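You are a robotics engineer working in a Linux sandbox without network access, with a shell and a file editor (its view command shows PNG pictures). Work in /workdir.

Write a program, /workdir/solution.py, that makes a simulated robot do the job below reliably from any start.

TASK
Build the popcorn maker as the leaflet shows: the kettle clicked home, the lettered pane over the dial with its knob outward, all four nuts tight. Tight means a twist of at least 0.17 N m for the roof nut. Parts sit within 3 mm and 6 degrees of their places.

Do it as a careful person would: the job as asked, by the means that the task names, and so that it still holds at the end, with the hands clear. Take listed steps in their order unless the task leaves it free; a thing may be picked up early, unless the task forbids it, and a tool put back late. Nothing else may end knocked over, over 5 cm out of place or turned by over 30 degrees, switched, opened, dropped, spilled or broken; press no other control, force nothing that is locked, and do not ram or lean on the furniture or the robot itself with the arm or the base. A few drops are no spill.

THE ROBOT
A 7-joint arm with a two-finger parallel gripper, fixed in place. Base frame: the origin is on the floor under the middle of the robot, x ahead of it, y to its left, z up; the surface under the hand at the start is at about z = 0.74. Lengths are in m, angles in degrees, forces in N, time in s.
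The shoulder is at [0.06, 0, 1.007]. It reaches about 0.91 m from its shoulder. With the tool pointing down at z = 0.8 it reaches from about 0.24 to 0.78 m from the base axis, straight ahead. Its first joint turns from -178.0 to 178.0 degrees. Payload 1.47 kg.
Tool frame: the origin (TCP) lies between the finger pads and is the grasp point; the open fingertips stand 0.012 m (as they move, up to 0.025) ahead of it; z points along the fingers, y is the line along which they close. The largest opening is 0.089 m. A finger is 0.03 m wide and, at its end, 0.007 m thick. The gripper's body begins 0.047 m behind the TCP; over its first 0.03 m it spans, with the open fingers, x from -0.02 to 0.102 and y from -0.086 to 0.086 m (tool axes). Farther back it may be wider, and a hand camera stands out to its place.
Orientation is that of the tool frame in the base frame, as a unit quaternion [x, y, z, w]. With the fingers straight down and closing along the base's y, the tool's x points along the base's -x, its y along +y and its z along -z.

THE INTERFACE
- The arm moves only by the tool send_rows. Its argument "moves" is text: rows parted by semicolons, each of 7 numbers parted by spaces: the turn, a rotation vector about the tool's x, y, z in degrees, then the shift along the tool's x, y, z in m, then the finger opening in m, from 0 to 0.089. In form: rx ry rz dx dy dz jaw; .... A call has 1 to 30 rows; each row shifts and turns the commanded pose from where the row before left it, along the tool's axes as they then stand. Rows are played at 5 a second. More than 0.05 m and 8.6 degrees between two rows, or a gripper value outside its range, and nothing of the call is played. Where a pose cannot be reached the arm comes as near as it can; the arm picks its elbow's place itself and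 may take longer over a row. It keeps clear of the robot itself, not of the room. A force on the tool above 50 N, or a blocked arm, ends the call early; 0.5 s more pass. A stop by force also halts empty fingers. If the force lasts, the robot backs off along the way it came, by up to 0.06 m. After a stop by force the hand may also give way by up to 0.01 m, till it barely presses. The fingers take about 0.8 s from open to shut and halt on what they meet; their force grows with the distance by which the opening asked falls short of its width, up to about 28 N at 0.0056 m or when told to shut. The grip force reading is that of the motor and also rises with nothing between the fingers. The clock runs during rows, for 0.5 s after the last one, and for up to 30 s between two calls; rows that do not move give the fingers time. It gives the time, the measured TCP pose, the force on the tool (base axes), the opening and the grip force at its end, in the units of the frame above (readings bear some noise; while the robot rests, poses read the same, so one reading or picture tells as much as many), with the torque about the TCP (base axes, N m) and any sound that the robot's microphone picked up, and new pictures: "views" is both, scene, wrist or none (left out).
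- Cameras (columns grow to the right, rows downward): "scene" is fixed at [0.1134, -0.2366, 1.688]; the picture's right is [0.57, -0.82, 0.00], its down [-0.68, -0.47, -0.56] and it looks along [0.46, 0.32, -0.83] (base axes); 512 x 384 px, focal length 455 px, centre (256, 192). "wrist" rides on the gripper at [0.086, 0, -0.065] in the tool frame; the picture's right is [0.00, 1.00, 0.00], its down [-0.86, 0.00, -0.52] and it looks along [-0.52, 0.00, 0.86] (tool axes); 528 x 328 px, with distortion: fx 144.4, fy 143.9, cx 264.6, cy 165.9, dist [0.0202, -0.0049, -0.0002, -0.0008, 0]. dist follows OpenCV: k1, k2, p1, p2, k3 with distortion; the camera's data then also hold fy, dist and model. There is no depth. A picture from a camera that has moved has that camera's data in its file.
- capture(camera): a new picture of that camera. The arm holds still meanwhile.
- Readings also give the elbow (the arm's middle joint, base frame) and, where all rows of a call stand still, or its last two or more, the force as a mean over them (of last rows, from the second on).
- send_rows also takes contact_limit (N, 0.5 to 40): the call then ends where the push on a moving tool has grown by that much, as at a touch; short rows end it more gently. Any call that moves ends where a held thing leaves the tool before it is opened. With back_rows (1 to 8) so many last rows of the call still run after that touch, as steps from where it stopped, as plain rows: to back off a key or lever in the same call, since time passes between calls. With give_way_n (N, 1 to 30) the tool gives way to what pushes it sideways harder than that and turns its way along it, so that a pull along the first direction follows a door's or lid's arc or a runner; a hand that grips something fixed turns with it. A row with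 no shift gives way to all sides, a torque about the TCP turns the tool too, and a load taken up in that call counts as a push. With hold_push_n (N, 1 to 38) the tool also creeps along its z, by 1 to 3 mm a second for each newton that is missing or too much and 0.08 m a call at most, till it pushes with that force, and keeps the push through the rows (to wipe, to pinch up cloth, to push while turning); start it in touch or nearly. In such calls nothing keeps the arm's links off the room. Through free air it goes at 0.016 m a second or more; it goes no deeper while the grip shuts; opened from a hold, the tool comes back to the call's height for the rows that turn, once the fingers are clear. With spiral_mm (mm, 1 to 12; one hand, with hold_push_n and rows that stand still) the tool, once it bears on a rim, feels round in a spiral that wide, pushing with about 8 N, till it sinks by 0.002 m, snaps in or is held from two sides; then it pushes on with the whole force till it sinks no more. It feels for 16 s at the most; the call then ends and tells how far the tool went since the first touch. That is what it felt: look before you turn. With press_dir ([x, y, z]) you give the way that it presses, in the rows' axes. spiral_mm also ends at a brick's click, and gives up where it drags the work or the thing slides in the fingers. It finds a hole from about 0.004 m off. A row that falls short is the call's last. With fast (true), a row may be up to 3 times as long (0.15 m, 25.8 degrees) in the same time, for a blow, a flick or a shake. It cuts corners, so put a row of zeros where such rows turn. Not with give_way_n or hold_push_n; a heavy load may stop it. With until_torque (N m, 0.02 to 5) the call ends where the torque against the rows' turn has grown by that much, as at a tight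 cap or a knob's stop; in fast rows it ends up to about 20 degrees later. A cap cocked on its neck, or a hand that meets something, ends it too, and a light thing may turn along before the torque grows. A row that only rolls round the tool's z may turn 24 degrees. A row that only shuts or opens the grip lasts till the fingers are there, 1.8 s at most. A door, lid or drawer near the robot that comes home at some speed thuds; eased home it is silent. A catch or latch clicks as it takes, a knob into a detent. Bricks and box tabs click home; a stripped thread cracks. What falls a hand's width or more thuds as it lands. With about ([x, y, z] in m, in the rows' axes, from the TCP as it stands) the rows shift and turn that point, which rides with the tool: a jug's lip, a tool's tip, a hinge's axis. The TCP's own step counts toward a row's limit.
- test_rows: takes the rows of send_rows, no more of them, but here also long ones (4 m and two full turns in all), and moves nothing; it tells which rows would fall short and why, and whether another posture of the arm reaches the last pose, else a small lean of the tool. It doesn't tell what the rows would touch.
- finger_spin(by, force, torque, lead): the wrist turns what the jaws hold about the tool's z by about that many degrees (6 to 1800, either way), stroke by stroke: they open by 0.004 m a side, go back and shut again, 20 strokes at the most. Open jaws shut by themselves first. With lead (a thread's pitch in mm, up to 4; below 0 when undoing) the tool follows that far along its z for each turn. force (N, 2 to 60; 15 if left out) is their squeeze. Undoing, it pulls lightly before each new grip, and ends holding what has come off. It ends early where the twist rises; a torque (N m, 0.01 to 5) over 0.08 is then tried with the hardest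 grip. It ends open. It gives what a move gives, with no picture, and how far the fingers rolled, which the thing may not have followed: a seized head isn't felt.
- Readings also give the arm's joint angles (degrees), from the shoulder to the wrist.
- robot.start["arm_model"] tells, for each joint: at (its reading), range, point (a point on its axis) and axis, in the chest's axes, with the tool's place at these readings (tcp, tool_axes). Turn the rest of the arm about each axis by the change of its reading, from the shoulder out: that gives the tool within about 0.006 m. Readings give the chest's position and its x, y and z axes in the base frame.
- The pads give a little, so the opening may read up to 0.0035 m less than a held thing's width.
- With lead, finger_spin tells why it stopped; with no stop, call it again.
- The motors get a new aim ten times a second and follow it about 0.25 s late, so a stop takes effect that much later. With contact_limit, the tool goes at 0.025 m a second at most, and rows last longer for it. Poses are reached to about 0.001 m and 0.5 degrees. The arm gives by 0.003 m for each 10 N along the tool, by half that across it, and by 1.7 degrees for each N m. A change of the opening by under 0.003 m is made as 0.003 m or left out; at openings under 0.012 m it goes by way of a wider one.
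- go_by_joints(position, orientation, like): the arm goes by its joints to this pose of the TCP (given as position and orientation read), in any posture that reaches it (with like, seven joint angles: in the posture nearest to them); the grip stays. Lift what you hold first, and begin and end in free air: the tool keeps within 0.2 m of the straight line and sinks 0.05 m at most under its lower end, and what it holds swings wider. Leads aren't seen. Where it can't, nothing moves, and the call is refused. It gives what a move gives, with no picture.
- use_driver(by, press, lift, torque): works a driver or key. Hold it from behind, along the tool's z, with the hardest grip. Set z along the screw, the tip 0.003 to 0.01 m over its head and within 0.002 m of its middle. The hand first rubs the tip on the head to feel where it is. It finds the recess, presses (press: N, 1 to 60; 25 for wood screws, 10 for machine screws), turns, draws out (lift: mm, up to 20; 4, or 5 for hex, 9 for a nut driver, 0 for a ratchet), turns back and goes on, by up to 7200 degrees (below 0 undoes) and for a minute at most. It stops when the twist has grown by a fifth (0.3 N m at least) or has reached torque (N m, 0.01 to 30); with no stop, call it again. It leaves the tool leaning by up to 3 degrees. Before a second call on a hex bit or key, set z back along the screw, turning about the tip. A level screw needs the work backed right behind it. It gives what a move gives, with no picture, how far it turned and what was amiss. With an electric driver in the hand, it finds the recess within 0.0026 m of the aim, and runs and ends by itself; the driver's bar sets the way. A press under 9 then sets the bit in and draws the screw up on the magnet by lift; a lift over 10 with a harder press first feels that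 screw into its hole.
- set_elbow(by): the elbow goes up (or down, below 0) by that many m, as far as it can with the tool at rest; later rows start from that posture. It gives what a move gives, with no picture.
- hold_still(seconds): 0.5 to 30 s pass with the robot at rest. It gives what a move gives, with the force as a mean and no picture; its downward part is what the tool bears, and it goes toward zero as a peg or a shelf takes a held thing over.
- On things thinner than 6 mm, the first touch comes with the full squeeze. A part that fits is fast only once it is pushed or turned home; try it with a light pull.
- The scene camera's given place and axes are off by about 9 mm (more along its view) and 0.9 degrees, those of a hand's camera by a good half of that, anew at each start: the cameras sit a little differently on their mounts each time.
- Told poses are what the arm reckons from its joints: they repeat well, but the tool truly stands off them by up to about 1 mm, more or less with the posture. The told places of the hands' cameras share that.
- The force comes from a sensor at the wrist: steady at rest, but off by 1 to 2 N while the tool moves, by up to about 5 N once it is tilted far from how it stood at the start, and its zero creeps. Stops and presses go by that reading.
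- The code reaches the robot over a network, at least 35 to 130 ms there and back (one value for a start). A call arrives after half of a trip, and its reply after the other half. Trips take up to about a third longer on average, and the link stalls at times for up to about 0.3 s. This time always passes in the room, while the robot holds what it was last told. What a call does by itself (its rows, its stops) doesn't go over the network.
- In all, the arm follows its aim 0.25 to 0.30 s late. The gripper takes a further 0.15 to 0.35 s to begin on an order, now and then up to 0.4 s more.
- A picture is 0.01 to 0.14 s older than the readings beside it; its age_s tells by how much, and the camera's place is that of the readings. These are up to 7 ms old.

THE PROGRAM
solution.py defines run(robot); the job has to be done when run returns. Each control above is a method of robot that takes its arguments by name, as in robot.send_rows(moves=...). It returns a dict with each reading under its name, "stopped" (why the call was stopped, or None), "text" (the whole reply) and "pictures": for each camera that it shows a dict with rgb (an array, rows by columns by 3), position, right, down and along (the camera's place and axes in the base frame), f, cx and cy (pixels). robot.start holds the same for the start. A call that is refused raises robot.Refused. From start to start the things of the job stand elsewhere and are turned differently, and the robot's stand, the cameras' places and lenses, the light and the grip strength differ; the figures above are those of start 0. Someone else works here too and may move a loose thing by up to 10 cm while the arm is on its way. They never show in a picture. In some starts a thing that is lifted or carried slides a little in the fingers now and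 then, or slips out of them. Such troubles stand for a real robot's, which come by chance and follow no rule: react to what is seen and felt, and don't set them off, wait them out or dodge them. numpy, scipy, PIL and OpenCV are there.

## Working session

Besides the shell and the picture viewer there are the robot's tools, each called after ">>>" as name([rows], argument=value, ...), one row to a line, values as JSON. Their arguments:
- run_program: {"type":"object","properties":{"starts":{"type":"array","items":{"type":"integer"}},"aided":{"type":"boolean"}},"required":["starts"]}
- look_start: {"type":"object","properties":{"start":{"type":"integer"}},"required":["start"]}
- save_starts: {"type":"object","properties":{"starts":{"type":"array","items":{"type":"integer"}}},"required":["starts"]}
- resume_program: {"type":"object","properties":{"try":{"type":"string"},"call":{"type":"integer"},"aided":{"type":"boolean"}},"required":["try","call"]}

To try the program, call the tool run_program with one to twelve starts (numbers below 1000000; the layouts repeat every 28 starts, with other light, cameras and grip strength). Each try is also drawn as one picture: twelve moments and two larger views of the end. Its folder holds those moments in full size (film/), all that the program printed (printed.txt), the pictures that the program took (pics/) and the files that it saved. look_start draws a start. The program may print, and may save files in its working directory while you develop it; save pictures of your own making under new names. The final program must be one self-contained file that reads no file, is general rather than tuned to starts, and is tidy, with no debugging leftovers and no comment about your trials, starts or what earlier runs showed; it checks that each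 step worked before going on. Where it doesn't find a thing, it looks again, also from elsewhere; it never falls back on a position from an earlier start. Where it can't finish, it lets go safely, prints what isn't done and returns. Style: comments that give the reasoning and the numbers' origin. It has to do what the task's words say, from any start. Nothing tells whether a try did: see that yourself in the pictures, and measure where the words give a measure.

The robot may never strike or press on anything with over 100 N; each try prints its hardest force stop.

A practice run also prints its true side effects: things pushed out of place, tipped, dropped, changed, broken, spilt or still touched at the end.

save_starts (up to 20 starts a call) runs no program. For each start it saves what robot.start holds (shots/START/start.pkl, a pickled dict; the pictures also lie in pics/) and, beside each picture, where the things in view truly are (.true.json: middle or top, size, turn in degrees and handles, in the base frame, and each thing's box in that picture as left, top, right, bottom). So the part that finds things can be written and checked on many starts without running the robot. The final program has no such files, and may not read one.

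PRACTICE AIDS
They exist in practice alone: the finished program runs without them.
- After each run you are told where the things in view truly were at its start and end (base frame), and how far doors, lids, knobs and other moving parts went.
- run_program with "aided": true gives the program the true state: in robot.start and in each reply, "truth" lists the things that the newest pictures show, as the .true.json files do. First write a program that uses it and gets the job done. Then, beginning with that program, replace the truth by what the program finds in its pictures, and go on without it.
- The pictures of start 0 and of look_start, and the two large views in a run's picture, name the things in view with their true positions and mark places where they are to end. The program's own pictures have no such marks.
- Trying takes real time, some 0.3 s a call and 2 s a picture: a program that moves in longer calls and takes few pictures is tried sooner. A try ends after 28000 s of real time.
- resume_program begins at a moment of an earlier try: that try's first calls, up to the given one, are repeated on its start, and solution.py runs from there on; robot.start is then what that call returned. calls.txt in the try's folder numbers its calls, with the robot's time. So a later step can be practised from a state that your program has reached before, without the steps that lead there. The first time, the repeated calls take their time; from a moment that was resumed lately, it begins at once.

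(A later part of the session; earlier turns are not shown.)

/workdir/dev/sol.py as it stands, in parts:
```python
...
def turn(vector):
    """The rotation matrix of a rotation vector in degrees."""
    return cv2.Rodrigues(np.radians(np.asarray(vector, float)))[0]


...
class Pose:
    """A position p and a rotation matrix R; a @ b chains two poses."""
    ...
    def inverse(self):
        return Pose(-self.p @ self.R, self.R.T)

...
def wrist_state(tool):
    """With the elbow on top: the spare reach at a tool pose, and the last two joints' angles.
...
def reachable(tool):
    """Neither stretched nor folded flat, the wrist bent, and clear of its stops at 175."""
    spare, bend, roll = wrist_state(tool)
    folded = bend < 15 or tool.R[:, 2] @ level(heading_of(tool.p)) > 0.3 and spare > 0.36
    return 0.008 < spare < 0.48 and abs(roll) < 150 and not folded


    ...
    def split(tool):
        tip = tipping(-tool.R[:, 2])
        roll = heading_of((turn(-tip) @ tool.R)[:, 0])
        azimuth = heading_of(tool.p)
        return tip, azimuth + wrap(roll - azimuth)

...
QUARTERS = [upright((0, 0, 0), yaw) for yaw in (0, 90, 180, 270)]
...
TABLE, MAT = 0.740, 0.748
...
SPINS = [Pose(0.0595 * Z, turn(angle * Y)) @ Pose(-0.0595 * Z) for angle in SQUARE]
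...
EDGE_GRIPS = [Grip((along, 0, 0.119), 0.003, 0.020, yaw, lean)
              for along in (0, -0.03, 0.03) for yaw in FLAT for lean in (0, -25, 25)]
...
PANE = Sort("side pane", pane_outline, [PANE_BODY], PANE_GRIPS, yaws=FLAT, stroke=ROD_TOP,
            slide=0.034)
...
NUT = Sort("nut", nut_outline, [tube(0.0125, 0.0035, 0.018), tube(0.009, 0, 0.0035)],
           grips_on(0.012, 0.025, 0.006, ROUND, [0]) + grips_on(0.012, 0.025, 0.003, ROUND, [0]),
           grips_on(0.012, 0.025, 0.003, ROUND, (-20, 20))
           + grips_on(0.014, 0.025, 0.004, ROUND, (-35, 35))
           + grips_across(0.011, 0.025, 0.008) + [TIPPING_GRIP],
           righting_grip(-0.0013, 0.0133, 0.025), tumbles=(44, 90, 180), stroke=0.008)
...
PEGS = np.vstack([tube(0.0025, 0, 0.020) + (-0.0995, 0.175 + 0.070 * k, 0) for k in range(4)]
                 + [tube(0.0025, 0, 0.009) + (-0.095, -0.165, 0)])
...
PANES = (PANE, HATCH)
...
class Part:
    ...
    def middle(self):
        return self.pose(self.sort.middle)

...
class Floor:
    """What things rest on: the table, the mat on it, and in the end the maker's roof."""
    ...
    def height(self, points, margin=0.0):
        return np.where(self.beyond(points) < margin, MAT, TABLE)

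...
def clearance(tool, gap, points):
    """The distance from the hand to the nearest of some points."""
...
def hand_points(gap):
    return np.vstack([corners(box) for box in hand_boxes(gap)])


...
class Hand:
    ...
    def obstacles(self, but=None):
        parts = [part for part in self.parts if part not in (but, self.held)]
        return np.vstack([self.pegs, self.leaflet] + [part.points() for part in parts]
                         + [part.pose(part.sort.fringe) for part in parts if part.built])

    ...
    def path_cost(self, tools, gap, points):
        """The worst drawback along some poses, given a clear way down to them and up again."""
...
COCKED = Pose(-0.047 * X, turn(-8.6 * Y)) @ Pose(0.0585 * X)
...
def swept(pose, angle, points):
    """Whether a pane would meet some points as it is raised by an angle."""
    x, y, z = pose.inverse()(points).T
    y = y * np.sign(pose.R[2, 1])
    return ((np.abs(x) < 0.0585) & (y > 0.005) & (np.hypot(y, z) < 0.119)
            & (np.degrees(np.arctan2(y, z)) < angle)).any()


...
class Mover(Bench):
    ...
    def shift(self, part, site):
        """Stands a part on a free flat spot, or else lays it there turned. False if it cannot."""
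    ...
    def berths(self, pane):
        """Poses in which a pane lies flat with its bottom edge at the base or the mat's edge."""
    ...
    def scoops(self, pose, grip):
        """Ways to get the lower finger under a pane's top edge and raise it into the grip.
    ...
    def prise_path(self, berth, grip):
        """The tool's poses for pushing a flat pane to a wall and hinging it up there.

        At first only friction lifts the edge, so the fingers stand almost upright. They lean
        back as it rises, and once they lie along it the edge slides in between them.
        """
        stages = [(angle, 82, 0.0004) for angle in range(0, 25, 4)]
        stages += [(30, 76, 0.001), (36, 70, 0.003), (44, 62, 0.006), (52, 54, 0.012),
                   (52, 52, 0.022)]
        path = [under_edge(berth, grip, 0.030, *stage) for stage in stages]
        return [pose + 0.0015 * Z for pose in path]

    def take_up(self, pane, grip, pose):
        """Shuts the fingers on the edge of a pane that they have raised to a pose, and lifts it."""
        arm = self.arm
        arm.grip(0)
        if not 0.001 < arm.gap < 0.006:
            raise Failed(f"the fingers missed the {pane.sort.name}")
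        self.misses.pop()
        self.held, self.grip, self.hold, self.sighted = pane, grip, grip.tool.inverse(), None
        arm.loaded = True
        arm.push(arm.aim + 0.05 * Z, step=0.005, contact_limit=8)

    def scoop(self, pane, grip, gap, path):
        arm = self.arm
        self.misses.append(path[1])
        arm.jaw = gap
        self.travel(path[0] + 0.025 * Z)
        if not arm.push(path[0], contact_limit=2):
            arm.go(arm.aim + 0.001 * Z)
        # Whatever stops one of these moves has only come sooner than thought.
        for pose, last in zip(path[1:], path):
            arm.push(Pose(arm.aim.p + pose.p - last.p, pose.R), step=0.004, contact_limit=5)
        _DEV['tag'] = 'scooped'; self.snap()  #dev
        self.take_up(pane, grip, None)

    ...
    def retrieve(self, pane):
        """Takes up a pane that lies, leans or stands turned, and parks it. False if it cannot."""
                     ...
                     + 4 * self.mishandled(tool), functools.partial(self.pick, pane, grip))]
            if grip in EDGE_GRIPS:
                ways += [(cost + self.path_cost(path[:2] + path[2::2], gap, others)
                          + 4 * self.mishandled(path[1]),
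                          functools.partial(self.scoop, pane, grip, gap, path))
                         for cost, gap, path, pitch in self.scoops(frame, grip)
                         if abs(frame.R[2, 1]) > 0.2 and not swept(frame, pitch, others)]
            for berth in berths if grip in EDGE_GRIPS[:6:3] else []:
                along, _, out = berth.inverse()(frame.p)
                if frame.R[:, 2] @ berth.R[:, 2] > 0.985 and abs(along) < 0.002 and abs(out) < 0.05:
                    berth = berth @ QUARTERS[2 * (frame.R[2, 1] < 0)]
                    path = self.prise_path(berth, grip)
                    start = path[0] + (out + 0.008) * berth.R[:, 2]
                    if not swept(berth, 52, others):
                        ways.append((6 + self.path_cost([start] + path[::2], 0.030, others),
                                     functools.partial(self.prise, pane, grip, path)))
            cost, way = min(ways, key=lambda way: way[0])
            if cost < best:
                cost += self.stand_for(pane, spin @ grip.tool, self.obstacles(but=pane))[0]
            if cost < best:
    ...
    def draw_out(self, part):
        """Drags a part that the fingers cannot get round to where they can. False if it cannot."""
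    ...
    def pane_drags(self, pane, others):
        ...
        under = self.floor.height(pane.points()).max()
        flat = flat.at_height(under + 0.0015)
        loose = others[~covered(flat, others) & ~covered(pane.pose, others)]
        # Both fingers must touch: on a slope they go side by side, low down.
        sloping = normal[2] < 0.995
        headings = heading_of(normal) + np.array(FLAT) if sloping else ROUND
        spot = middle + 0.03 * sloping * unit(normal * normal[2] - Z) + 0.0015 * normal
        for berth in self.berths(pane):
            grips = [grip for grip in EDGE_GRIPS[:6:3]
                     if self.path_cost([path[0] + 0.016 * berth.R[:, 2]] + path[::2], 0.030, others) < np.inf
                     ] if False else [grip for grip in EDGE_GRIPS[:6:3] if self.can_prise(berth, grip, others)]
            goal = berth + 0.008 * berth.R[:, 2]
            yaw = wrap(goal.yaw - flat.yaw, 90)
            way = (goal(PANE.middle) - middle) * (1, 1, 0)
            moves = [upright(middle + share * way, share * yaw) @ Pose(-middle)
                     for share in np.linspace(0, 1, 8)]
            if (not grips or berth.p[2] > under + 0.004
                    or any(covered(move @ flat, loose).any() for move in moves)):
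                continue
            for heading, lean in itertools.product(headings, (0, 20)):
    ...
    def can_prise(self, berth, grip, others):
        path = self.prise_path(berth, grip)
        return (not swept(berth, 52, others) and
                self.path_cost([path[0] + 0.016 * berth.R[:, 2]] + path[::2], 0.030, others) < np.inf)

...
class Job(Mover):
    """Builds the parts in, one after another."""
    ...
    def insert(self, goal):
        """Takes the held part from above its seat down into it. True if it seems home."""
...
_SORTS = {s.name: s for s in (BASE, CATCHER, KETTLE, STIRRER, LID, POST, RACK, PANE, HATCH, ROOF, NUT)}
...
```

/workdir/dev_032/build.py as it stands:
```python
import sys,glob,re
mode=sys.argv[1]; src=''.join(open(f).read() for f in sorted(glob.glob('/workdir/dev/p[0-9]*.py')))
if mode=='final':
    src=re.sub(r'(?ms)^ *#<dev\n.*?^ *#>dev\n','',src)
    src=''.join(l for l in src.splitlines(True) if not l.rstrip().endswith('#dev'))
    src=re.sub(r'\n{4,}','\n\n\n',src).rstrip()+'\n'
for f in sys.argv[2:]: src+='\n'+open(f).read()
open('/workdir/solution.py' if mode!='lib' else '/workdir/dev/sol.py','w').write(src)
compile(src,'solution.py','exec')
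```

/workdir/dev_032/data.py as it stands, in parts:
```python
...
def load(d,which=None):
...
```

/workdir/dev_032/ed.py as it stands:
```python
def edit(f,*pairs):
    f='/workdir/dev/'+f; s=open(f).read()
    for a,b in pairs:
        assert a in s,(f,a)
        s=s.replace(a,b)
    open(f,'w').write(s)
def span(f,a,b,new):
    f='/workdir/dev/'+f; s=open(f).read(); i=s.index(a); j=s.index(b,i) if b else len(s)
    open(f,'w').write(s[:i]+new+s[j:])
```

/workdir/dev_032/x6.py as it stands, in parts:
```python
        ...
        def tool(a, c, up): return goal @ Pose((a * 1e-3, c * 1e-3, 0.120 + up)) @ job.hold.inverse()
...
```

```bash
cd /workdir; python3 - <<'E'
import sys; sys.path.insert(0,'dev')
from ed import *
edit('p7b_move.py',
('''                along, _, out = berth.inverse()(frame.p)
                if frame.R[:, 2] @ berth.R[:, 2] > 0.985 and abs(along) < 0.002 and abs(out) < 0.05:
                    berth = berth @ QUARTERS[2 * (frame.R[2, 1] < 0)]
''','''                along, _, out = berth.inverse()(pane.middle()) - PANE.middle
                if frame.R[:, 2] @ berth.R[:, 2] > 0.985 and abs(along) < 0.002 and abs(out) < 0.05:
                    berth = berth @ QUARTERS[2 * int(frame.R[2, 1] < 0)]
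'''),
('''            grips = [grip for grip in EDGE_GRIPS[:6:3]
                     if self.path_cost([path[0] + 0.016 * berth.R[:, 2]] + path[::2], 0.030, others) < np.inf
                     ] if False else [grip for grip in EDGE_GRIPS[:6:3] if self.can_prise(berth, grip, others)]
''','''            grips = [grip for grip in EDGE_GRIPS[:6:3] if self.can_prise(berth, grip, others)]
'''),
('''def take_up(self, pane, grip, pose):
        """Shuts the fingers on the edge of a pane that they have raised to a pose, and lifts it."""''','''def take_up(self, pane, grip):
        """Shuts the fingers on the edge of a pane that they have raised, and lifts it."""'''),
('self.take_up(pane, grip, None)','self.take_up(pane, grip)'),
('''        return [pose + 0.0015 * Z for pose in path]''','''        return [pose + 0.0016 * Z for pose in path]'''))
E
python3 dev/build.py lib
cat > tmp/m1.py <<'E'
import sys; sys.path.insert(0,'/workdir/dev')
from data import *
import sol,pickle,glob,time,types
L=[]; sol.log=lambda *a:L.append(a)
def mock(run,k):
    d=pickle.load(open(glob.glob(f'/workdir/runs/{run}/ck_{k:02d}_*')[0],'rb'))
    s=Job.__new__(Job); s.held=None; s.misses=[]; s.floor=Floor.__new__(Floor); s.floor.pose=Pose(*d['floor']); s.pegs=s.floor.pose(PEGS); s.leaflet=d['leaflet'][d['leaflet'][:,0]>.7]
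    s.parts=[Part(sol._SORTS[n],Pose(*p)) for n,p,_,_ in d['parts']]
    for part,(_,_,b,r) in zip(s.parts,d['parts']):
        part.built=b
        if r is not None: part.rack=s.parts[r]
    s.base=s.parts[0]
    class Done(Exception): pass
    def mk(n):
        def f(*a): raise Done(n)
        f.__name__=n; return f
    for n in('pick','scoop','prise','drag'): setattr(s,n,mk(n))
    s.Done=Done; return s
def trial(s,name,pane,pose):
    pane.pose=pose; pane.rack=None; t0=time.time(); L.clear()
    try: r=(s.retrieve(pane) if pane.sort in PANES else s.shift(pane,s.base.pose)) or s.draw_out(pane)
    except s.Done as e: r=str(e)
    print(name,r,f'{time.time()-t0:.1f}s',[l[1:] for l in L if l[0] in('retrieve','draw_out')])
def centred(c,R): return Pose(c,R)@Pose(-PANE.middle)
if __name__=='__main__':
  for k in (8,10):
    s=mock(sys.argv[1],k); B=s.base.pose.p; loose=[p for p in s.parts if p.sort is PANE and not p.built]; pane=max(loose,key=lambda p:p.pose.p[0]); rack=pane.rack
    print(s.base.pose,[ (p.sort.name[:3],p.pose.p[:2]) for p in s.parts if not p.built and p.sort in(NUT,*PANES)])
    y=B[1]-.082
    trial(s,'flat square',pane,centred((B[0]+.01,y-.075,MAT+.0015),turn(90*X)))
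    trial(s,'flat 30',pane,centred((B[0]+.02,y-.086,MAT+.0015),turn(30*Z)@turn(90*X)))
    trial(s,'lean 27',pane,centred((B[0]+.03,y-.048,MAT+.028),turn(-63*X)))
    trial(s,'lean 27 side',pane,centred((B[0]+.03,y-.048,MAT+.028),turn(-63*X)@turn(90*Y)))
    trial(s,'lean 60',pane,centred((B[0],y-.025,MAT+.052),turn(-30*X)))
    trial(s,'on racks',pane,centred((rack.pose.p[0]+(-.0 if k==8 else .065),rack.pose.p[1]+.03,MAT+.0175),turn(90*Z)@turn(90*X)))
    trial(s,'parked turned',pane,rack.pose@COCKED@SPINS[1])
    trial(s,'overhang',pane,centred((s.floor.pose.p[0]-.11,y-.02-.1,MAT+.0015),turn(90*X)))
    trial(s,'table',pane,centred((s.floor.pose.p[0]-.23,y-.1,TABLE+.0015),turn(20*Z)@turn(90*X)))
E
python3 tmp/m1.py 032_start225 2>&1 | cut -c1-230
```

```text
<0.6160 -0.0478 0.7980 yaw 5.5 tilt 0.0> [('nut', array([0.3763, 0.0877])), ('nut', array([ 0.4682, -0.1412])), ('nut', array([0.4136, 0.0324])), ('nut', array([0.4771, 0.3845])), ('sid', array([ 0.6614, -0.3839])), ('sid', array(
flat square False 4.6s [(inf, None), ('side pane', inf)]
flat 30 False 4.2s [(inf, None), ('side pane', inf)]
lean 27 False 3.8s [(inf, None), ('side pane', inf)]
lean 27 side False 3.1s [(inf, None), ('side pane', inf)]
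lean 60 False 3.5s [(inf, None), ('side pane', inf)]
on racks False 3.4s [(inf, None), ('side pane', inf)]
parked turned pick 1.1s [(np.float64(5.97), ('pick', <0.7275 -0.3352 0.8747 yaw -90.2 tilt 143.6>, array([-0.0585,  0.    ,  0.119 ])))]
overhang False 2.2s [(inf, None), ('side pane', inf)]
table False 3.1s [(inf, None), ('side pane', inf)]
<0.6161 -0.0479 0.7980 yaw 5.4 tilt 0.0> [('nut', array([0.3763, 0.0877])), ('nut', array([ 0.4682, -0.1412])), ('nut', array([0.4136, 0.0324])), ('nut', array([0.4771, 0.3845])), ('sid', array([ 0.5957, -0.3794])), ('sid', array(
flat square False 2.9s [(inf, None), ('side pane', inf)]
flat 30 False 4.6s [(inf, None), ('side pane', inf)]
lean 27 scoop 3.1s [(np.float64(11.44), ('scoop', <0.5821 -0.1779 0.7760 yaw -90.0 tilt 90.0>, array([0.   , 0.   , 0.119])))]
lean 27 side scoop 2.5s [(np.float64(6.44), ('scoop', <0.5821 -0.1779 0.7760 yaw -90.0 tilt 90.0>, array([0.   , 0.   , 0.119])))]
lean 60 scoop 2.6s [(np.float64(11.1), ('scoop', <0.5525 -0.1690 0.7757 yaw -133.0 tilt 111.5>, array([-0.03 ,  0.   ,  0.119])))]
on racks scoop 2.4s [(np.float64(10.25), ('scoop', <0.6907 -0.2870 0.7655 yaw -0.0 tilt 90.0>, array([-0.03 ,  0.   ,  0.119])))]
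parked turned pick 0.9s [(np.float64(3.92), ('pick', <0.5958 -0.3346 0.8747 yaw 89.8 tilt 143.6>, array([-0.0585,  0.    ,  0.119 ])))]
overhang False 1.5s [(inf, None), ('side pane', inf)]
table False 2.2s [(inf, None), ('side pane', inf)]
```

```bash
cd /workdir; cat > tmp/m2.py <<'E'
exec(open('/workdir/tmp/m1.py').read().split("if __name__")[0])
s=mock('032_start225',10); B=s.base.pose.p; pane=[p for p in s.parts if p.sort is PANE and not p.built][0]; y=B[1]-.082
def why(tool,gap,others):
    hand=tool(hand_points(gap)); return f'tilt {tool.tilt:.0f} reach {reachable(tool)} {np.round(wrist_state(tool),2)} room {clearance(tool,gap,others)*1e3:.1f} floor {(hand[:,2]-s.floor.height(hand,.002)).min()*1e3:.1f}'
for pose,i in((centred((B[0]+.01,y-.075,MAT+.0015),turn(90*X)),None),(centred((s.floor.pose.p[0]-.23,y-.1,TABLE+.0015),turn(90*Z)@turn(90*X)),0)):
  pane.pose=pose; others=s.obstacles(but=pane)
  b=min(s.berths(pane),key=lambda b:np.linalg.norm(b(PANE.middle)-pane.middle())); print(b.p,b.R[:,2],swept(b,52,others))
  for g in EDGE_GRIPS[:6:3]:
    for t in s.prise_path(b,g)[::2]: print('  ',t,why(t,.03,others))
pane.pose=centred((s.floor.pose.p[0]-.11,y-.12,MAT+.0015),turn(-90*Z)@turn(90*X)); print(pane.pose.R[:,2]);others=s.obstacles(but=pane)
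for g in EDGE_GRIPS[:6:3]:
  for c,gap,path,pitch in s.scoops(pane.pose,g):
    if c>4 and pitch>40: print(pitch,gap,why(path[1],gap,others))
E
python3 tmp/m2.py | cut -c1-170
```

```text
[ 0.619  -0.13    0.7495] [ 0.0943 -0.9955  0.    ] False
   <0.6291 -0.2371 0.7757 yaw 5.4 tilt 172.0> tilt 172 reach True [  0.09  55.57 -35.13] room 40.4 floor 0.2
   <0.6290 -0.2361 0.7923 yaw 5.4 tilt 172.0> tilt 172 reach True [  0.09  57.29 -34.79] room 53.3 floor 16.8
   <0.6287 -0.2329 0.8086 yaw 5.4 tilt 172.0> tilt 172 reach True [  0.09  58.86 -34.31] room 62.6 floor 33.1
   <0.6282 -0.2274 0.8243 yaw 5.4 tilt 172.0> tilt 172 reach True [  0.09  60.25 -33.69] room 55.1 floor 48.8
   <0.6275 -0.2201 0.8453 yaw 5.4 tilt 160.0> tilt 160 reach True [  0.07  73.9  -39.17] room 61.1 floor 66.6
   <0.6255 -0.1995 0.8630 yaw 5.4 tilt 144.0> tilt 144 reach True [  0.04  90.12 -41.7 ] room 53.0 floor 82.1
   <0.6291 -0.2371 0.7757 yaw -174.6 tilt 172.0> tilt 172 reach True [  0.09  55.57 144.87] room 40.4 floor 0.2
   <0.6290 -0.2361 0.7923 yaw -174.6 tilt 172.0> tilt 172 reach True [  0.09  57.29 145.21] room 53.3 floor 16.8
   <0.6287 -0.2329 0.8086 yaw -174.6 tilt 172.0> tilt 172 reach True [  0.09  58.86 145.69] room 59.2 floor 33.1
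   <0.6282 -0.2274 0.8243 yaw -174.6 tilt 172.0> tilt 172 reach True [  0.09  60.25 146.31] room 55.1 floor 48.8
   <0.6275 -0.2201 0.8453 yaw -174.6 tilt 160.0> tilt 160 reach True [  0.07  73.9  140.83] room 61.1 floor 66.6
   <0.6255 -0.1995 0.8630 yaw -174.6 tilt 144.0> tilt 144 reach True [  0.04  90.12 138.3 ] room 53.0 floor 82.1
[ 0.4824 -0.2301  0.7415] [-1.      0.0022  0.    ] False
   <0.3749 -0.2299 0.7677 yaw -90.1 tilt 172.0> tilt 172 reach True [ 0.36 16.68 40.13] room 84.4 floor 0.2
   <0.3758 -0.2299 0.7843 yaw -90.1 tilt 172.0> tilt 172 reach True [ 0.36 19.87 41.88] room 87.3 floor 16.8
   <0.3791 -0.2299 0.8006 yaw -90.1 tilt 172.0> tilt 172 reach True [ 0.36 23.11 43.53] room 87.6 floor 33.1
   <0.3846 -0.2299 0.8163 yaw -90.1 tilt 172.0> tilt 172 reach True [ 0.35 26.26 45.11] room 30.0 floor 48.8
   <0.3919 -0.2299 0.8373 yaw -90.1 tilt 160.0> tilt 160 reach True [ 0.38 20.09 27.4 ] room 30.0 floor 66.6
   <0.4127 -0.2300 0.8550 yaw -90.1 tilt 144.0> tilt 144 reach False [ 0.38 20.15 -6.19] room 30.0 floor 82.1
   <0.3749 -0.2299 0.7677 yaw 89.9 tilt 172.0> tilt 172 reach True [   0.36   16.68 -139.87] room 84.4 floor 0.2
   <0.3758 -0.2299 0.7843 yaw 89.9 tilt 172.0> tilt 172 reach True [   0.36   19.87 -138.12] room 87.3 floor 16.8
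   <0.3791 -0.2299 0.8006 yaw 89.9 tilt 172.0> tilt 172 reach True [   0.36   23.11 -136.47] room 87.6 floor 33.1
   <0.3846 -0.2299 0.8163 yaw 89.9 tilt 172.0> tilt 172 reach True [   0.35   26.26 -134.89] room 30.0 floor 48.8
   <0.3919 -0.2299 0.8373 yaw 89.9 tilt 160.0> tilt 160 reach False [   0.38   20.09 -152.6 ] room 30.0 floor 66.6
   <0.4127 -0.2300 0.8550 yaw 89.9 tilt 144.0> tilt 144 reach False [  0.38  20.15 173.81] room 30.0 floor 82.1
[-1. -0.  0.]
45 0.020499999999999997 tilt 135 reach True [  0.32  30.4  -53.07] room 82.9 floor 0.6
55 0.023711110050565858 tilt 145 reach True [  0.32  19.54 -25.76] room 44.1 floor 1.1
45 0.020499999999999997 tilt 135 reach True [  0.32  30.4  126.93] room 63.9 floor 0.6
55 0.023711110050565858 tilt 145 reach False [  0.32  19.54 154.24] room 44.1 floor 1.1
```

```bash
cd /workdir && wc -l dev/p*.py
```

```text
   133 dev/p1_head.py
   193 dev/p2_arm.py
   259 dev/p3_vision.py
   291 dev/p4_parts.py
   393 dev/p5_find.py
   318 dev/p6_hand.py
   278 dev/p7_look.py
   393 dev/p7b_move.py
   354 dev/p8_job.py
  2612 total
```

```bash
cd /workdir && cat dev/p7b_move.py
```

```text
# ---------------------------------------------------------------------------- moving things

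# Places to try for a pane, along and across its slot, which takes it from about 1 mm off.
SEARCH = 0.001 * np.array([(0, 0), (1.2, 0), (-1.2, 0), (0, 1), (0, -1), (1.2, 1), (-1.2, -1),
                           (1.2, -1), (-1.2, 1), (2.5, 0), (-2.5, 0), (0, 2), (0, -2)])

# A pane in a rack on one corner, with its lower edge resting on the slot's far end. The slot
# is too short for a pane's long edge, but a corner finds it from 0.008 m off.
COCKED = Pose(-0.047 * X, turn(-8.6 * Y)) @ Pose(0.0585 * X)
LYING = Pose(0.0015 * Z, turn(90 * Z) @ turn(90 * X))  # a pane flat, with its top toward x


def raised(pose, angle):
    """A pane that lies or leans, hinged up about its bottom edge."""
    return pose @ Pose(R=turn(-np.sign(pose.R[2, 1]) * angle * X))


def under_edge(pose, grip, gap, angle, pitch, depth):
    """The tool's pose with the top edge of a pane resting on its lower pad, `depth` from the tip.

    The pane is raised by `angle`, and the fingers lie as the pane would if raised by `pitch`.
    """
    side = np.sign(pose.R[2, 1])
    edge = raised(pose, angle)(grip.spot - 0.0015 * side * Y)
    pad = (tip_length(gap) - depth) * Z - gap / 2 * side * grip.tool.R[1, 1] * Y
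    axes = raised(pose, pitch).R @ grip.tool.R
    return Pose(edge - axes @ pad, axes)


def swept(pose, angle, points):
    """Whether a pane would meet some points as it is raised by an angle."""
    x, y, z = pose.inverse()(points).T
    y = y * np.sign(pose.R[2, 1])
    return ((np.abs(x) < 0.0585) & (y > 0.005) & (np.hypot(y, z) < 0.119)
            & (np.degrees(np.arctan2(y, z)) < angle)).any()


def covered(pose, points):
    """Which points lie under or over a pane that lies about flat."""
    return (np.abs(pose.inverse()(points) - PANE.middle) < (0.057, 0.012, 0.058)).all(1)


class Mover(Bench):
    """Brings parts that lie badly to where the hand can take them well."""

    def free_spots(self, part, site):
        """A few flat places within easy reach that have room for the hand round them."""
        spots = flat_grid((0.38, -0.45), (0.62, 0.45), 0.02).reshape(-1, 3)
        spots = spots[(np.abs(self.floor.beyond(spots)) > part.sort.radius + 0.012)
                      & (np.abs(np.hypot(*spots.T[:2]) - 0.52) < 0.1)
                      & (np.abs(spots[:, 1] - self.floor.pose.p[1]) < self.floor.HALF[1])
                      & (beside(site, spots) > 0.11)]
        taken = self.obstacles(but=part)
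        room = np.array([flat_distance(taken, spot).min() for spot in spots]) - part.sort.radius
        cost = flat_distance(spots, part.middle()) - 5 * np.minimum(room, 0.08)
        chosen = []
        for spot in spots[np.argsort(cost)]:
            if all(flat_distance(spot, other) > 0.06 for other in chosen):
                chosen.append(spot)
        return chosen[:8]

    def lying_goals(self, part, spots):
        """Ways to lay a part on its side so that it can then be stood up."""
        sort, others, goals = part.sort, self.obstacles(but=part), []
        spots = [spot for spot in spots if flat_distance(spot, part.middle()) > 0.03]
        ways = itertools.product(spots, (-120, -90, 90, 120), sort.righting)
        for spot, way, grip in ways:
            axes = turn((heading_of(spot) + way + 90) * Z)
            pose = self.floor.rest(sort, spot, axes @ turn(90 * X))
            if (flat_distance(others, spot).min() > sort.height / 2 + 0.015
                    and self.drawback(pose @ grip.tool, grip.width + 0.016, others, 0.05) < 4):
                goals.append(pose if part.pose.tilt < 150
                             else self.floor.rest(sort, spot, axes @ turn(105 * X)))
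        return goals

    def shift(self, part, site):
        """Stands a part on a free flat spot, or else lays it there turned. False if it cannot."""
        sort, spots = part.sort, self.free_spots(part, site)
        if part.pose.tilt > 150:  # it is round, so we are free to choose its yaw
            others = self.obstacles(but=part)
            part.pose = min((part.pose @ upright((0, 0, 0), yaw) for yaw in ROUND),
                            key=lambda pose: self.drawback(pose @ TIPPING_GRIP.tool, 0.041, others, 0.05))
        standing = [self.floor.rest(sort, spot, turn(yaw * Z)) for spot in spots for yaw in ROUND]
        options, ends = [(standing, sort.all_grips)], [part.pose]
        if part.pose.tilt > 30:
            options.append((self.lying_goals(part, spots), sort.all_grips))
            if sort is POST:  # its two ends are alike
                ends.append(part.pose @ Pose(sort.height * Z, turn(180 * X)))
        if sort is NUT:
            options.append(([self.floor.rest(sort, spot, turn(yaw * Z) @ part.pose.R)
                             for spot in spots for yaw in ROUND], snatching_grips(part)))
        for (goals, grips), pose in itertools.product(options, ends):
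            part.pose = pose
            choice = self.plan(part, goals, grips, 0.02)
            if choice:
                self.pick(part, choice[0])
                self.set_down(choice[1])
                self.release()
                return True
        return False

    def rake(self, part):
        """Pushes a part that the hand cannot get at to where it can, with a post as a rake."""
        arm, sort, post = self.arm, part.sort, self.seek(POST)
        others, beyond = self.obstacles(but=part), self.floor.beyond
        for way, heading in itertools.product((0.06, 0.10, 0.14, 0.18), ROUND):
            ahead = level(heading)
            track = part.middle() + np.outer(spread(-sort.radius - 0.022, way), ahead)
            there = part.pose + way * ahead
            # Nothing may be in the way, and the part cannot be pushed up onto the mat.
            if (min(flat_distance(others, spot).min() for spot in track) < sort.radius + 0.01
                    or beyond(part.middle()) > max(0, beyond(track[-1]) + 0.003)
                    or min(self.drawback(there @ grip.tool, grip.width + 0.016, others, 0.05)
                           for grip in sort.all_grips) > 2):
                continue
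            starts = [self.floor.rest(POST, track[0], turn((heading + yaw) * Z)) for yaw in SQUARE]
            grip, start = self.plan(post, starts, POST.grips, 0.02) or (None, None)
            if grip and self.drawback(start @ grip.tool + way * ahead, 0.024, others, 0.02) < 9:
                self.pick(post, grip)
                self.set_down(start)
                arm.go(arm.aim + (self.floor.height(track, 0.012).max() - start.p[2] + 0.003) * Z)
                arm.push(arm.aim + (way + 0.012) * ahead, step=0.005, contact_limit=4)
                arm.go(arm.aim + -0.005 * ahead)
                part.pose = there
                return self.put_away()
        raise Failed(f"the hand cannot get at the {sort.name}")

    def enter_slot(self, goal, mouth):
        """Finds the slot for the held pane, `mouth` above its goal, by touching lightly.

        Pressing and feeling round would not do: a push on one corner turns it in the fingers.
        """
        arm, up = self.arm, goal.R[:, 2]
        for along, across in SEARCH:
            arm.go(arm.aim + 0.003 * up)
            arm.settle(goal @ Pose((along, across, mouth + 0.003)) @ self.hold.inverse(),
                       point=self.hold.p, tries=4)
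            arm.push(arm.aim + -0.011 * up, step=0.001, contact_limit=2)
            if self.above(goal) < mouth - 0.0025:
                log('  entered', along, across)  #dev
                return True
        return False

    def stand_for(self, pane, tool, others):
        """The cheapest way to park a pane with the tool at a pose in its frame.

        Gives the cost, the pose in a rack, and the quarter turn with which it stands there.
        """
        choices = [(np.inf, None, None)]
        for rack, end, face, spin in itertools.product(self.free_racks(0.015, 0.2, but=pane),
                                                       QUARTERS[::2], QUARTERS[::2], SPINS):
            if (spin @ tool).tilt > 120:
                stand = rack.pose @ end @ COCKED @ face
                turns = 1 - (abs(spin.R[2, 2]) if pane.sort is PANE else spin.R[2, 2])
                cost = self.drawback(stand @ spin @ tool, 0.009, others, 0.05) + 5 * turns
                choices.append((cost, stand, spin))
        return min(choices, key=lambda choice: choice[0])

    def park(self):
        """Stands the held pane in a rack, as near to the right way up as the hand can."""
        arm, pane = self.arm, self.held
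        _, stand, spin = self.stand_for(pane, self.hold.inverse(), self.obstacles())
        if stand is None:
            raise Failed(f"no rack can take the {pane.sort.name}")
        self.hold = self.hold @ spin.inverse()
        log('park', stand, stand @ self.hold.inverse())  #dev
        # How low it hangs from the fingers is felt first, on the rim beside the slot.
        rim = stand @ Pose(0.0048 * Y) @ self.hold.inverse() + RACK.height * Z
        self.travel(rim + pane.sort.slide * Z)
        if (arm.push(rim + -0.02 * Z, contact_limit=2)
                or not self.enter_slot(stand, self.above(stand))):
            raise Failed(f"the {pane.sort.name} does not go into a rack")
        arm.push(arm.aim + -RACK.height * Z, contact_limit=2)
        self.hold, pane.rack = self.hold @ spin, None
        self.release()

    def put_away(self):
        """Sets the held part down where it is safe: a pane in a rack, others on a free spot."""
        arm, part = self.arm, self.held
        arm.push(self.above_all(arm.aim), step=0.005, contact_limit=10)
        if part.sort in PANES:
            return self.park()
        self.watch_held()
        goals = [self.floor.rest(part.sort, spot, turn(yaw * Z))
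                 for spot in self.free_spots(part, self.base.pose) for yaw in ROUND]
        others, gap = self.obstacles(), self.grip.width + 0.006
        self.set_down(min(goals, key=lambda goal: self.drawback(goal @ self.hold.inverse(), gap,
                                                                others, 0.03)))
        self.release()

    def berths(self, pane):
        """Poses in which a pane lies flat with its bottom edge at the base or the mat's edge."""
        walls = [self.base.pose @ quarter @ Pose((BASE.radius, 0, -DECK)) for quarter in QUARTERS]
        walls += [self.floor.pose @ quarter @ Pose((half, 0, TABLE - MAT))
                  for quarter, half in zip(QUARTERS, [*self.floor.HALF] * 2)]
        berths = []
        for wall, reach in zip(walls, [0.04] * 4 + [0.38, 0.09] * 2):
            nearest = np.clip(wall.inverse()(pane.middle())[1], -reach, reach)
            berths += [wall @ Pose(along * Y) @ LYING for along in nearest + spread(-0.04, 0.04, 0.02)
                       if abs(along) <= reach]
        return berths

    def scoops(self, pose, grip):
        """Ways to get the lower finger under a pane's top edge and raise it into the grip.

        Each is a cost, an opening, the tool's poses, and whether the pane must be backed.
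        """
        for pitch, depth in itertools.product((20, 35, 45, 55), (0.011, 0.007, 0.0035)):
            gap = 0.013 + (depth + 0.004) * np.tan(np.radians(pitch))
            stages = [(pitch * share, pitch, depth + 0.002) for share in np.linspace(0, 1, 7)]
            path = [under_edge(pose, grip, gap, *stage)
                    for stage in [(0, pitch, depth), *stages[1:], (pitch, pitch, 0.022)]]
            path[:1] = [path[0] + out * pose.R[:, 2] for out in (0.018, -0.002)]
            yield pitch / 30 + 0.012 / depth, gap, path, pitch

    def prise_path(self, berth, grip):
        """The tool's poses for pushing a flat pane to a wall and hinging it up there.

        At first only friction lifts the edge, so the fingers stand almost upright. They lean
        back as it rises, and once they lie along it the edge slides in between them.
        """
        stages = [(angle, 82, 0.0004) for angle in range(0, 25, 4)]
        stages += [(30, 76, 0.001), (36, 70, 0.003), (44, 62, 0.006), (52, 54, 0.012),
                   (52, 52, 0.022)]
        path = [under_edge(berth, grip, 0.030, *stage) for stage in stages]
        return [pose + 0.0016 * Z for pose in path]

    def take_up(self, pane, grip):
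        """Shuts the fingers on the edge of a pane that they have raised, and lifts it."""
        arm = self.arm
        arm.grip(0)
        if not 0.001 < arm.gap < 0.006:
            raise Failed(f"the fingers missed the {pane.sort.name}")
        self.misses.pop()
        self.held, self.grip, self.hold, self.sighted = pane, grip, grip.tool.inverse(), None
        arm.loaded = True
        arm.push(arm.aim + 0.05 * Z, step=0.005, contact_limit=8)

    def scoop(self, pane, grip, gap, path):
        arm = self.arm
        self.misses.append(path[1])
        arm.jaw = gap
        self.travel(path[0] + 0.025 * Z)
        if not arm.push(path[0], contact_limit=2):
            arm.go(arm.aim + 0.001 * Z)
        # Whatever stops one of these moves has only come sooner than thought.
        for pose, last in zip(path[1:], path):
            arm.push(Pose(arm.aim.p + pose.p - last.p, pose.R), step=0.004, contact_limit=5)
        _DEV['tag'] = 'scooped'; self.snap()  #dev
        self.take_up(pane, grip)

    def prise(self, pane, grip, path):
        arm, out = self.arm, pane.pose.R[:, 2]
        start = under_edge(pane.pose, grip, 0.030, 0, 82, 0.0004)
        start = Pose(start.p + 0.008 * out, path[0].R)
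        self.misses.append(path[0])
        arm.jaw = 0.030
        self.travel(start + 0.025 * Z)
        arm.push(start + -0.004 * Z, contact_limit=2)
        if arm.push(path[0].at_height(arm.aim.p[2]) + -0.012 * out, contact_limit=5):
            raise Failed(f"the finger slid over the {pane.sort.name}")
        _DEV['tag'] = 'backed'; self.snap()  #dev
        path = [pose + (arm.aim.p - path[0].p) for pose in path]
        rows = [row for a, b in zip(path, path[1:7]) for row in between(a, b, 0.0025)]
        arm.play(rows, hold_push_n=3, press_dir=(-out @ arm.aim.R).tolist())
        _DEV['tag'] = 'prised'; self.snap()  #dev
        for pose, last in zip(path[7:], path[6:]):
            arm.push(Pose(arm.aim.p + pose.p - last.p, pose.R), step=0.004, contact_limit=5)
        _DEV['tag'] = 'scooped'; self.snap()  #dev
        self.take_up(pane, grip)

    def retrieve(self, pane):
        """Takes up a pane that lies, leans or stands turned, and parks it. False if it cannot."""
        others, pose = self.obstacles(but=pane), pane.pose
        others = others[flat_distance(others, pane.middle()) < 0.4]
        best, choice, berths = np.inf, None, self.berths(pane)
        for spin, grip in itertools.product(SPINS, EDGE_GRIPS + CORNER_GRIPS):
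            frame = pose @ spin
            tool = frame @ grip.tool
            ways = [(self.path_cost([tool + 0.045 * rise(tool), tool], 0.019, others)
                     + 4 * self.mishandled(tool), functools.partial(self.pick, pane, grip))]
            if grip in EDGE_GRIPS:
                ways += [(cost + self.path_cost(path[:2] + path[2::2], gap, others)
                          + 4 * self.mishandled(path[1]),
                          functools.partial(self.scoop, pane, grip, gap, path))
                         for cost, gap, path, pitch in self.scoops(frame, grip)
                         if abs(frame.R[2, 1]) > 0.2 and not swept(frame, pitch, others)]
            for berth in berths if grip in EDGE_GRIPS[:6:3] else []:
                along, _, out = berth.inverse()(pane.middle()) - PANE.middle
                if frame.R[:, 2] @ berth.R[:, 2] > 0.985 and abs(along) < 0.002 and abs(out) < 0.05:
                    berth = berth @ QUARTERS[2 * int(frame.R[2, 1] < 0)]
                    path = self.prise_path(berth, grip)
                    start = path[0] + (out + 0.008) * berth.R[:, 2]
                    if not swept(berth, 52, others):
                        ways.append((6 + self.path_cost([start] + path[::2], 0.030, others),
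                                     functools.partial(self.prise, pane, grip, path)))
            cost, way = min(ways, key=lambda way: way[0])
            if cost < best:
                cost += self.stand_for(pane, spin @ grip.tool, self.obstacles(but=pane))[0]
            if cost < best:
                best, choice = cost, (way, spin)
        log('retrieve', round(best, 2), choice and (choice[0].func.__name__, pose @ choice[1] @ choice[0].args[1].tool, choice[0].args[1].spot))  #dev
        if choice is None:
            return False
        pane.pose, pane.rack = pose @ choice[1], None
        choice[0]()
        self.hold = self.hold @ choice[1].inverse()
        self.park()
        return True

    def drag(self, part, tool, gap, move):
        """Presses the fingertips on a part, and draws it along by a move in the level."""
        arm = self.arm
        log('drag', part.sort.name, tool, move @ tool)  #dev
        self.misses.append(tool)
        arm.jaw = gap
        self.travel(tool + 0.025 * Z)
        if arm.push(tool + -0.008 * Z, contact_limit=2):
            raise Failed(f"the {part.sort.name} is no longer where it was")
        end = (move @ tool).at_height(arm.aim.p[2])
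        self.feel(4)
        for _ in range(2):  # a call has 30 rows at most
            rows = between(arm.aim, end.at_height(arm.aim.p[2]), 0.003, 2)[:30]
            arm.play(rows, hold_push_n=4, press_dir=(-arm.aim.R[2]).tolist())
        arm.go(arm.aim + 0.02 * Z, step=0.005)
        part.pose, part.rack = move @ part.pose, None

    def draw_out(self, part):
        """Drags a part that the fingers cannot get round to where they can. False if it cannot."""
        others = self.obstacles(but=part)
        others = others[flat_distance(others, part.middle()) < 0.4]
        plans = self.pane_drags(part, others) if part.sort in PANES else self.small_drags(part, others)
        cost, *plan = min(plans, key=lambda plan: plan[0], default=[np.inf])
        log('draw_out', part.sort.name, round(cost, 2))  #dev
        if cost < np.inf:
            self.drag(part, *plan)
        return cost < np.inf

    def pane_drags(self, pane, others):
        """Ways to draw a lying pane to a wall, with the spread fingers on it to steer it."""
        middle, normal = pane.middle(), pane.pose.R[:, 1] * np.sign(pane.pose.R[2, 1])
        if normal[2] < 0.75:
            return
        flat = Pose(middle, turn(-tipping(normal)) @ pane.pose.R) @ Pose(-PANE.middle)
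        under = self.floor.height(pane.points()).max()
        flat = flat.at_height(under + 0.0015)
        loose = others[~covered(flat, others) & ~covered(pane.pose, others)]
        # Both fingers must touch: on a slope they go side by side, low down.
        sloping = normal[2] < 0.995
        headings = heading_of(normal) + np.array(FLAT) if sloping else ROUND
        spot = middle + 0.03 * sloping * unit(normal * normal[2] - Z) + 0.0015 * normal
        for berth in self.berths(pane):
            grips = [grip for grip in EDGE_GRIPS[:6:3] if self.can_prise(berth, grip, others)]
            goal = berth + 0.008 * berth.R[:, 2]
            yaw = wrap(goal.yaw - flat.yaw, 90)
            way = (goal(PANE.middle) - middle) * (1, 1, 0)
            moves = [upright(middle + share * way, share * yaw) @ Pose(-middle)
                     for share in np.linspace(0, 1, 8)]
            if (not grips or berth.p[2] > under + 0.004
                    or any(covered(move @ flat, loose).any() for move in moves)):
                continue
            for heading, lean in itertools.product(headings, (0, 20)):
                axes = hand_axes(heading, lean)
                tool = Pose(spot - axes @ (tip_length(0.06) * Z - 0.015 * bool(lean) * X), axes)
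                yield (self.path_cost([tool, moves[-1] @ tool], 0.06, others)
                       + 30 * np.linalg.norm(way) + 4 * self.mishandled(tool), tool, 0.06, moves[-1])

    def can_prise(self, berth, grip, others):
        path = self.prise_path(berth, grip)
        return (not swept(berth, 52, others) and
                self.path_cost([path[0] + 0.016 * berth.R[:, 2]] + path[::2], 0.030, others) < np.inf)

    def small_drags(self, part, others):
        """Ways to draw a part into the open by its top, with the lowest edge of the shut fingers."""
        points, middle, sort = part.points(), part.middle(), part.sort
        top = np.append(middle[:2], points[:, 2].max())
        tips = np.array([(x, y, tip_length(0)) for x in (-0.015, 0.015) for y in (-0.007, 0.007)])
        ways = []
        for length, heading in itertools.product((0.03, 0.06, 0.09), ROUND):
            track = middle + np.outer(spread(0.005, length), level(heading))
            room = [flat_distance(others, spot).min() for spot in (middle, *track)]
            if (min(room[1:]) > min(room[0], sort.radius + 0.004)
                    and self.floor.height(track).max() <= self.floor.height(middle)):
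                ways.append((min(room[-1], 0.07) - 0.2 * length, Pose(length * level(heading))))
        for _, move in sorted(ways, key=by_score)[:3]:
            for heading, lean, roll in itertools.product(ROUND, (0, -25, 25, 45), (0, -35, 35)):
                axes = hand_axes(heading, lean) @ turn(roll * X)
                heights = tips @ axes[2]
                tool = Pose(top - axes @ tips[heights < heights.min() + 0.001].mean(0), axes)
                yield (self.path_cost([tool, move @ tool], 0, others) + 4 * self.mishandled(tool),
                       tool, 0, move)
```

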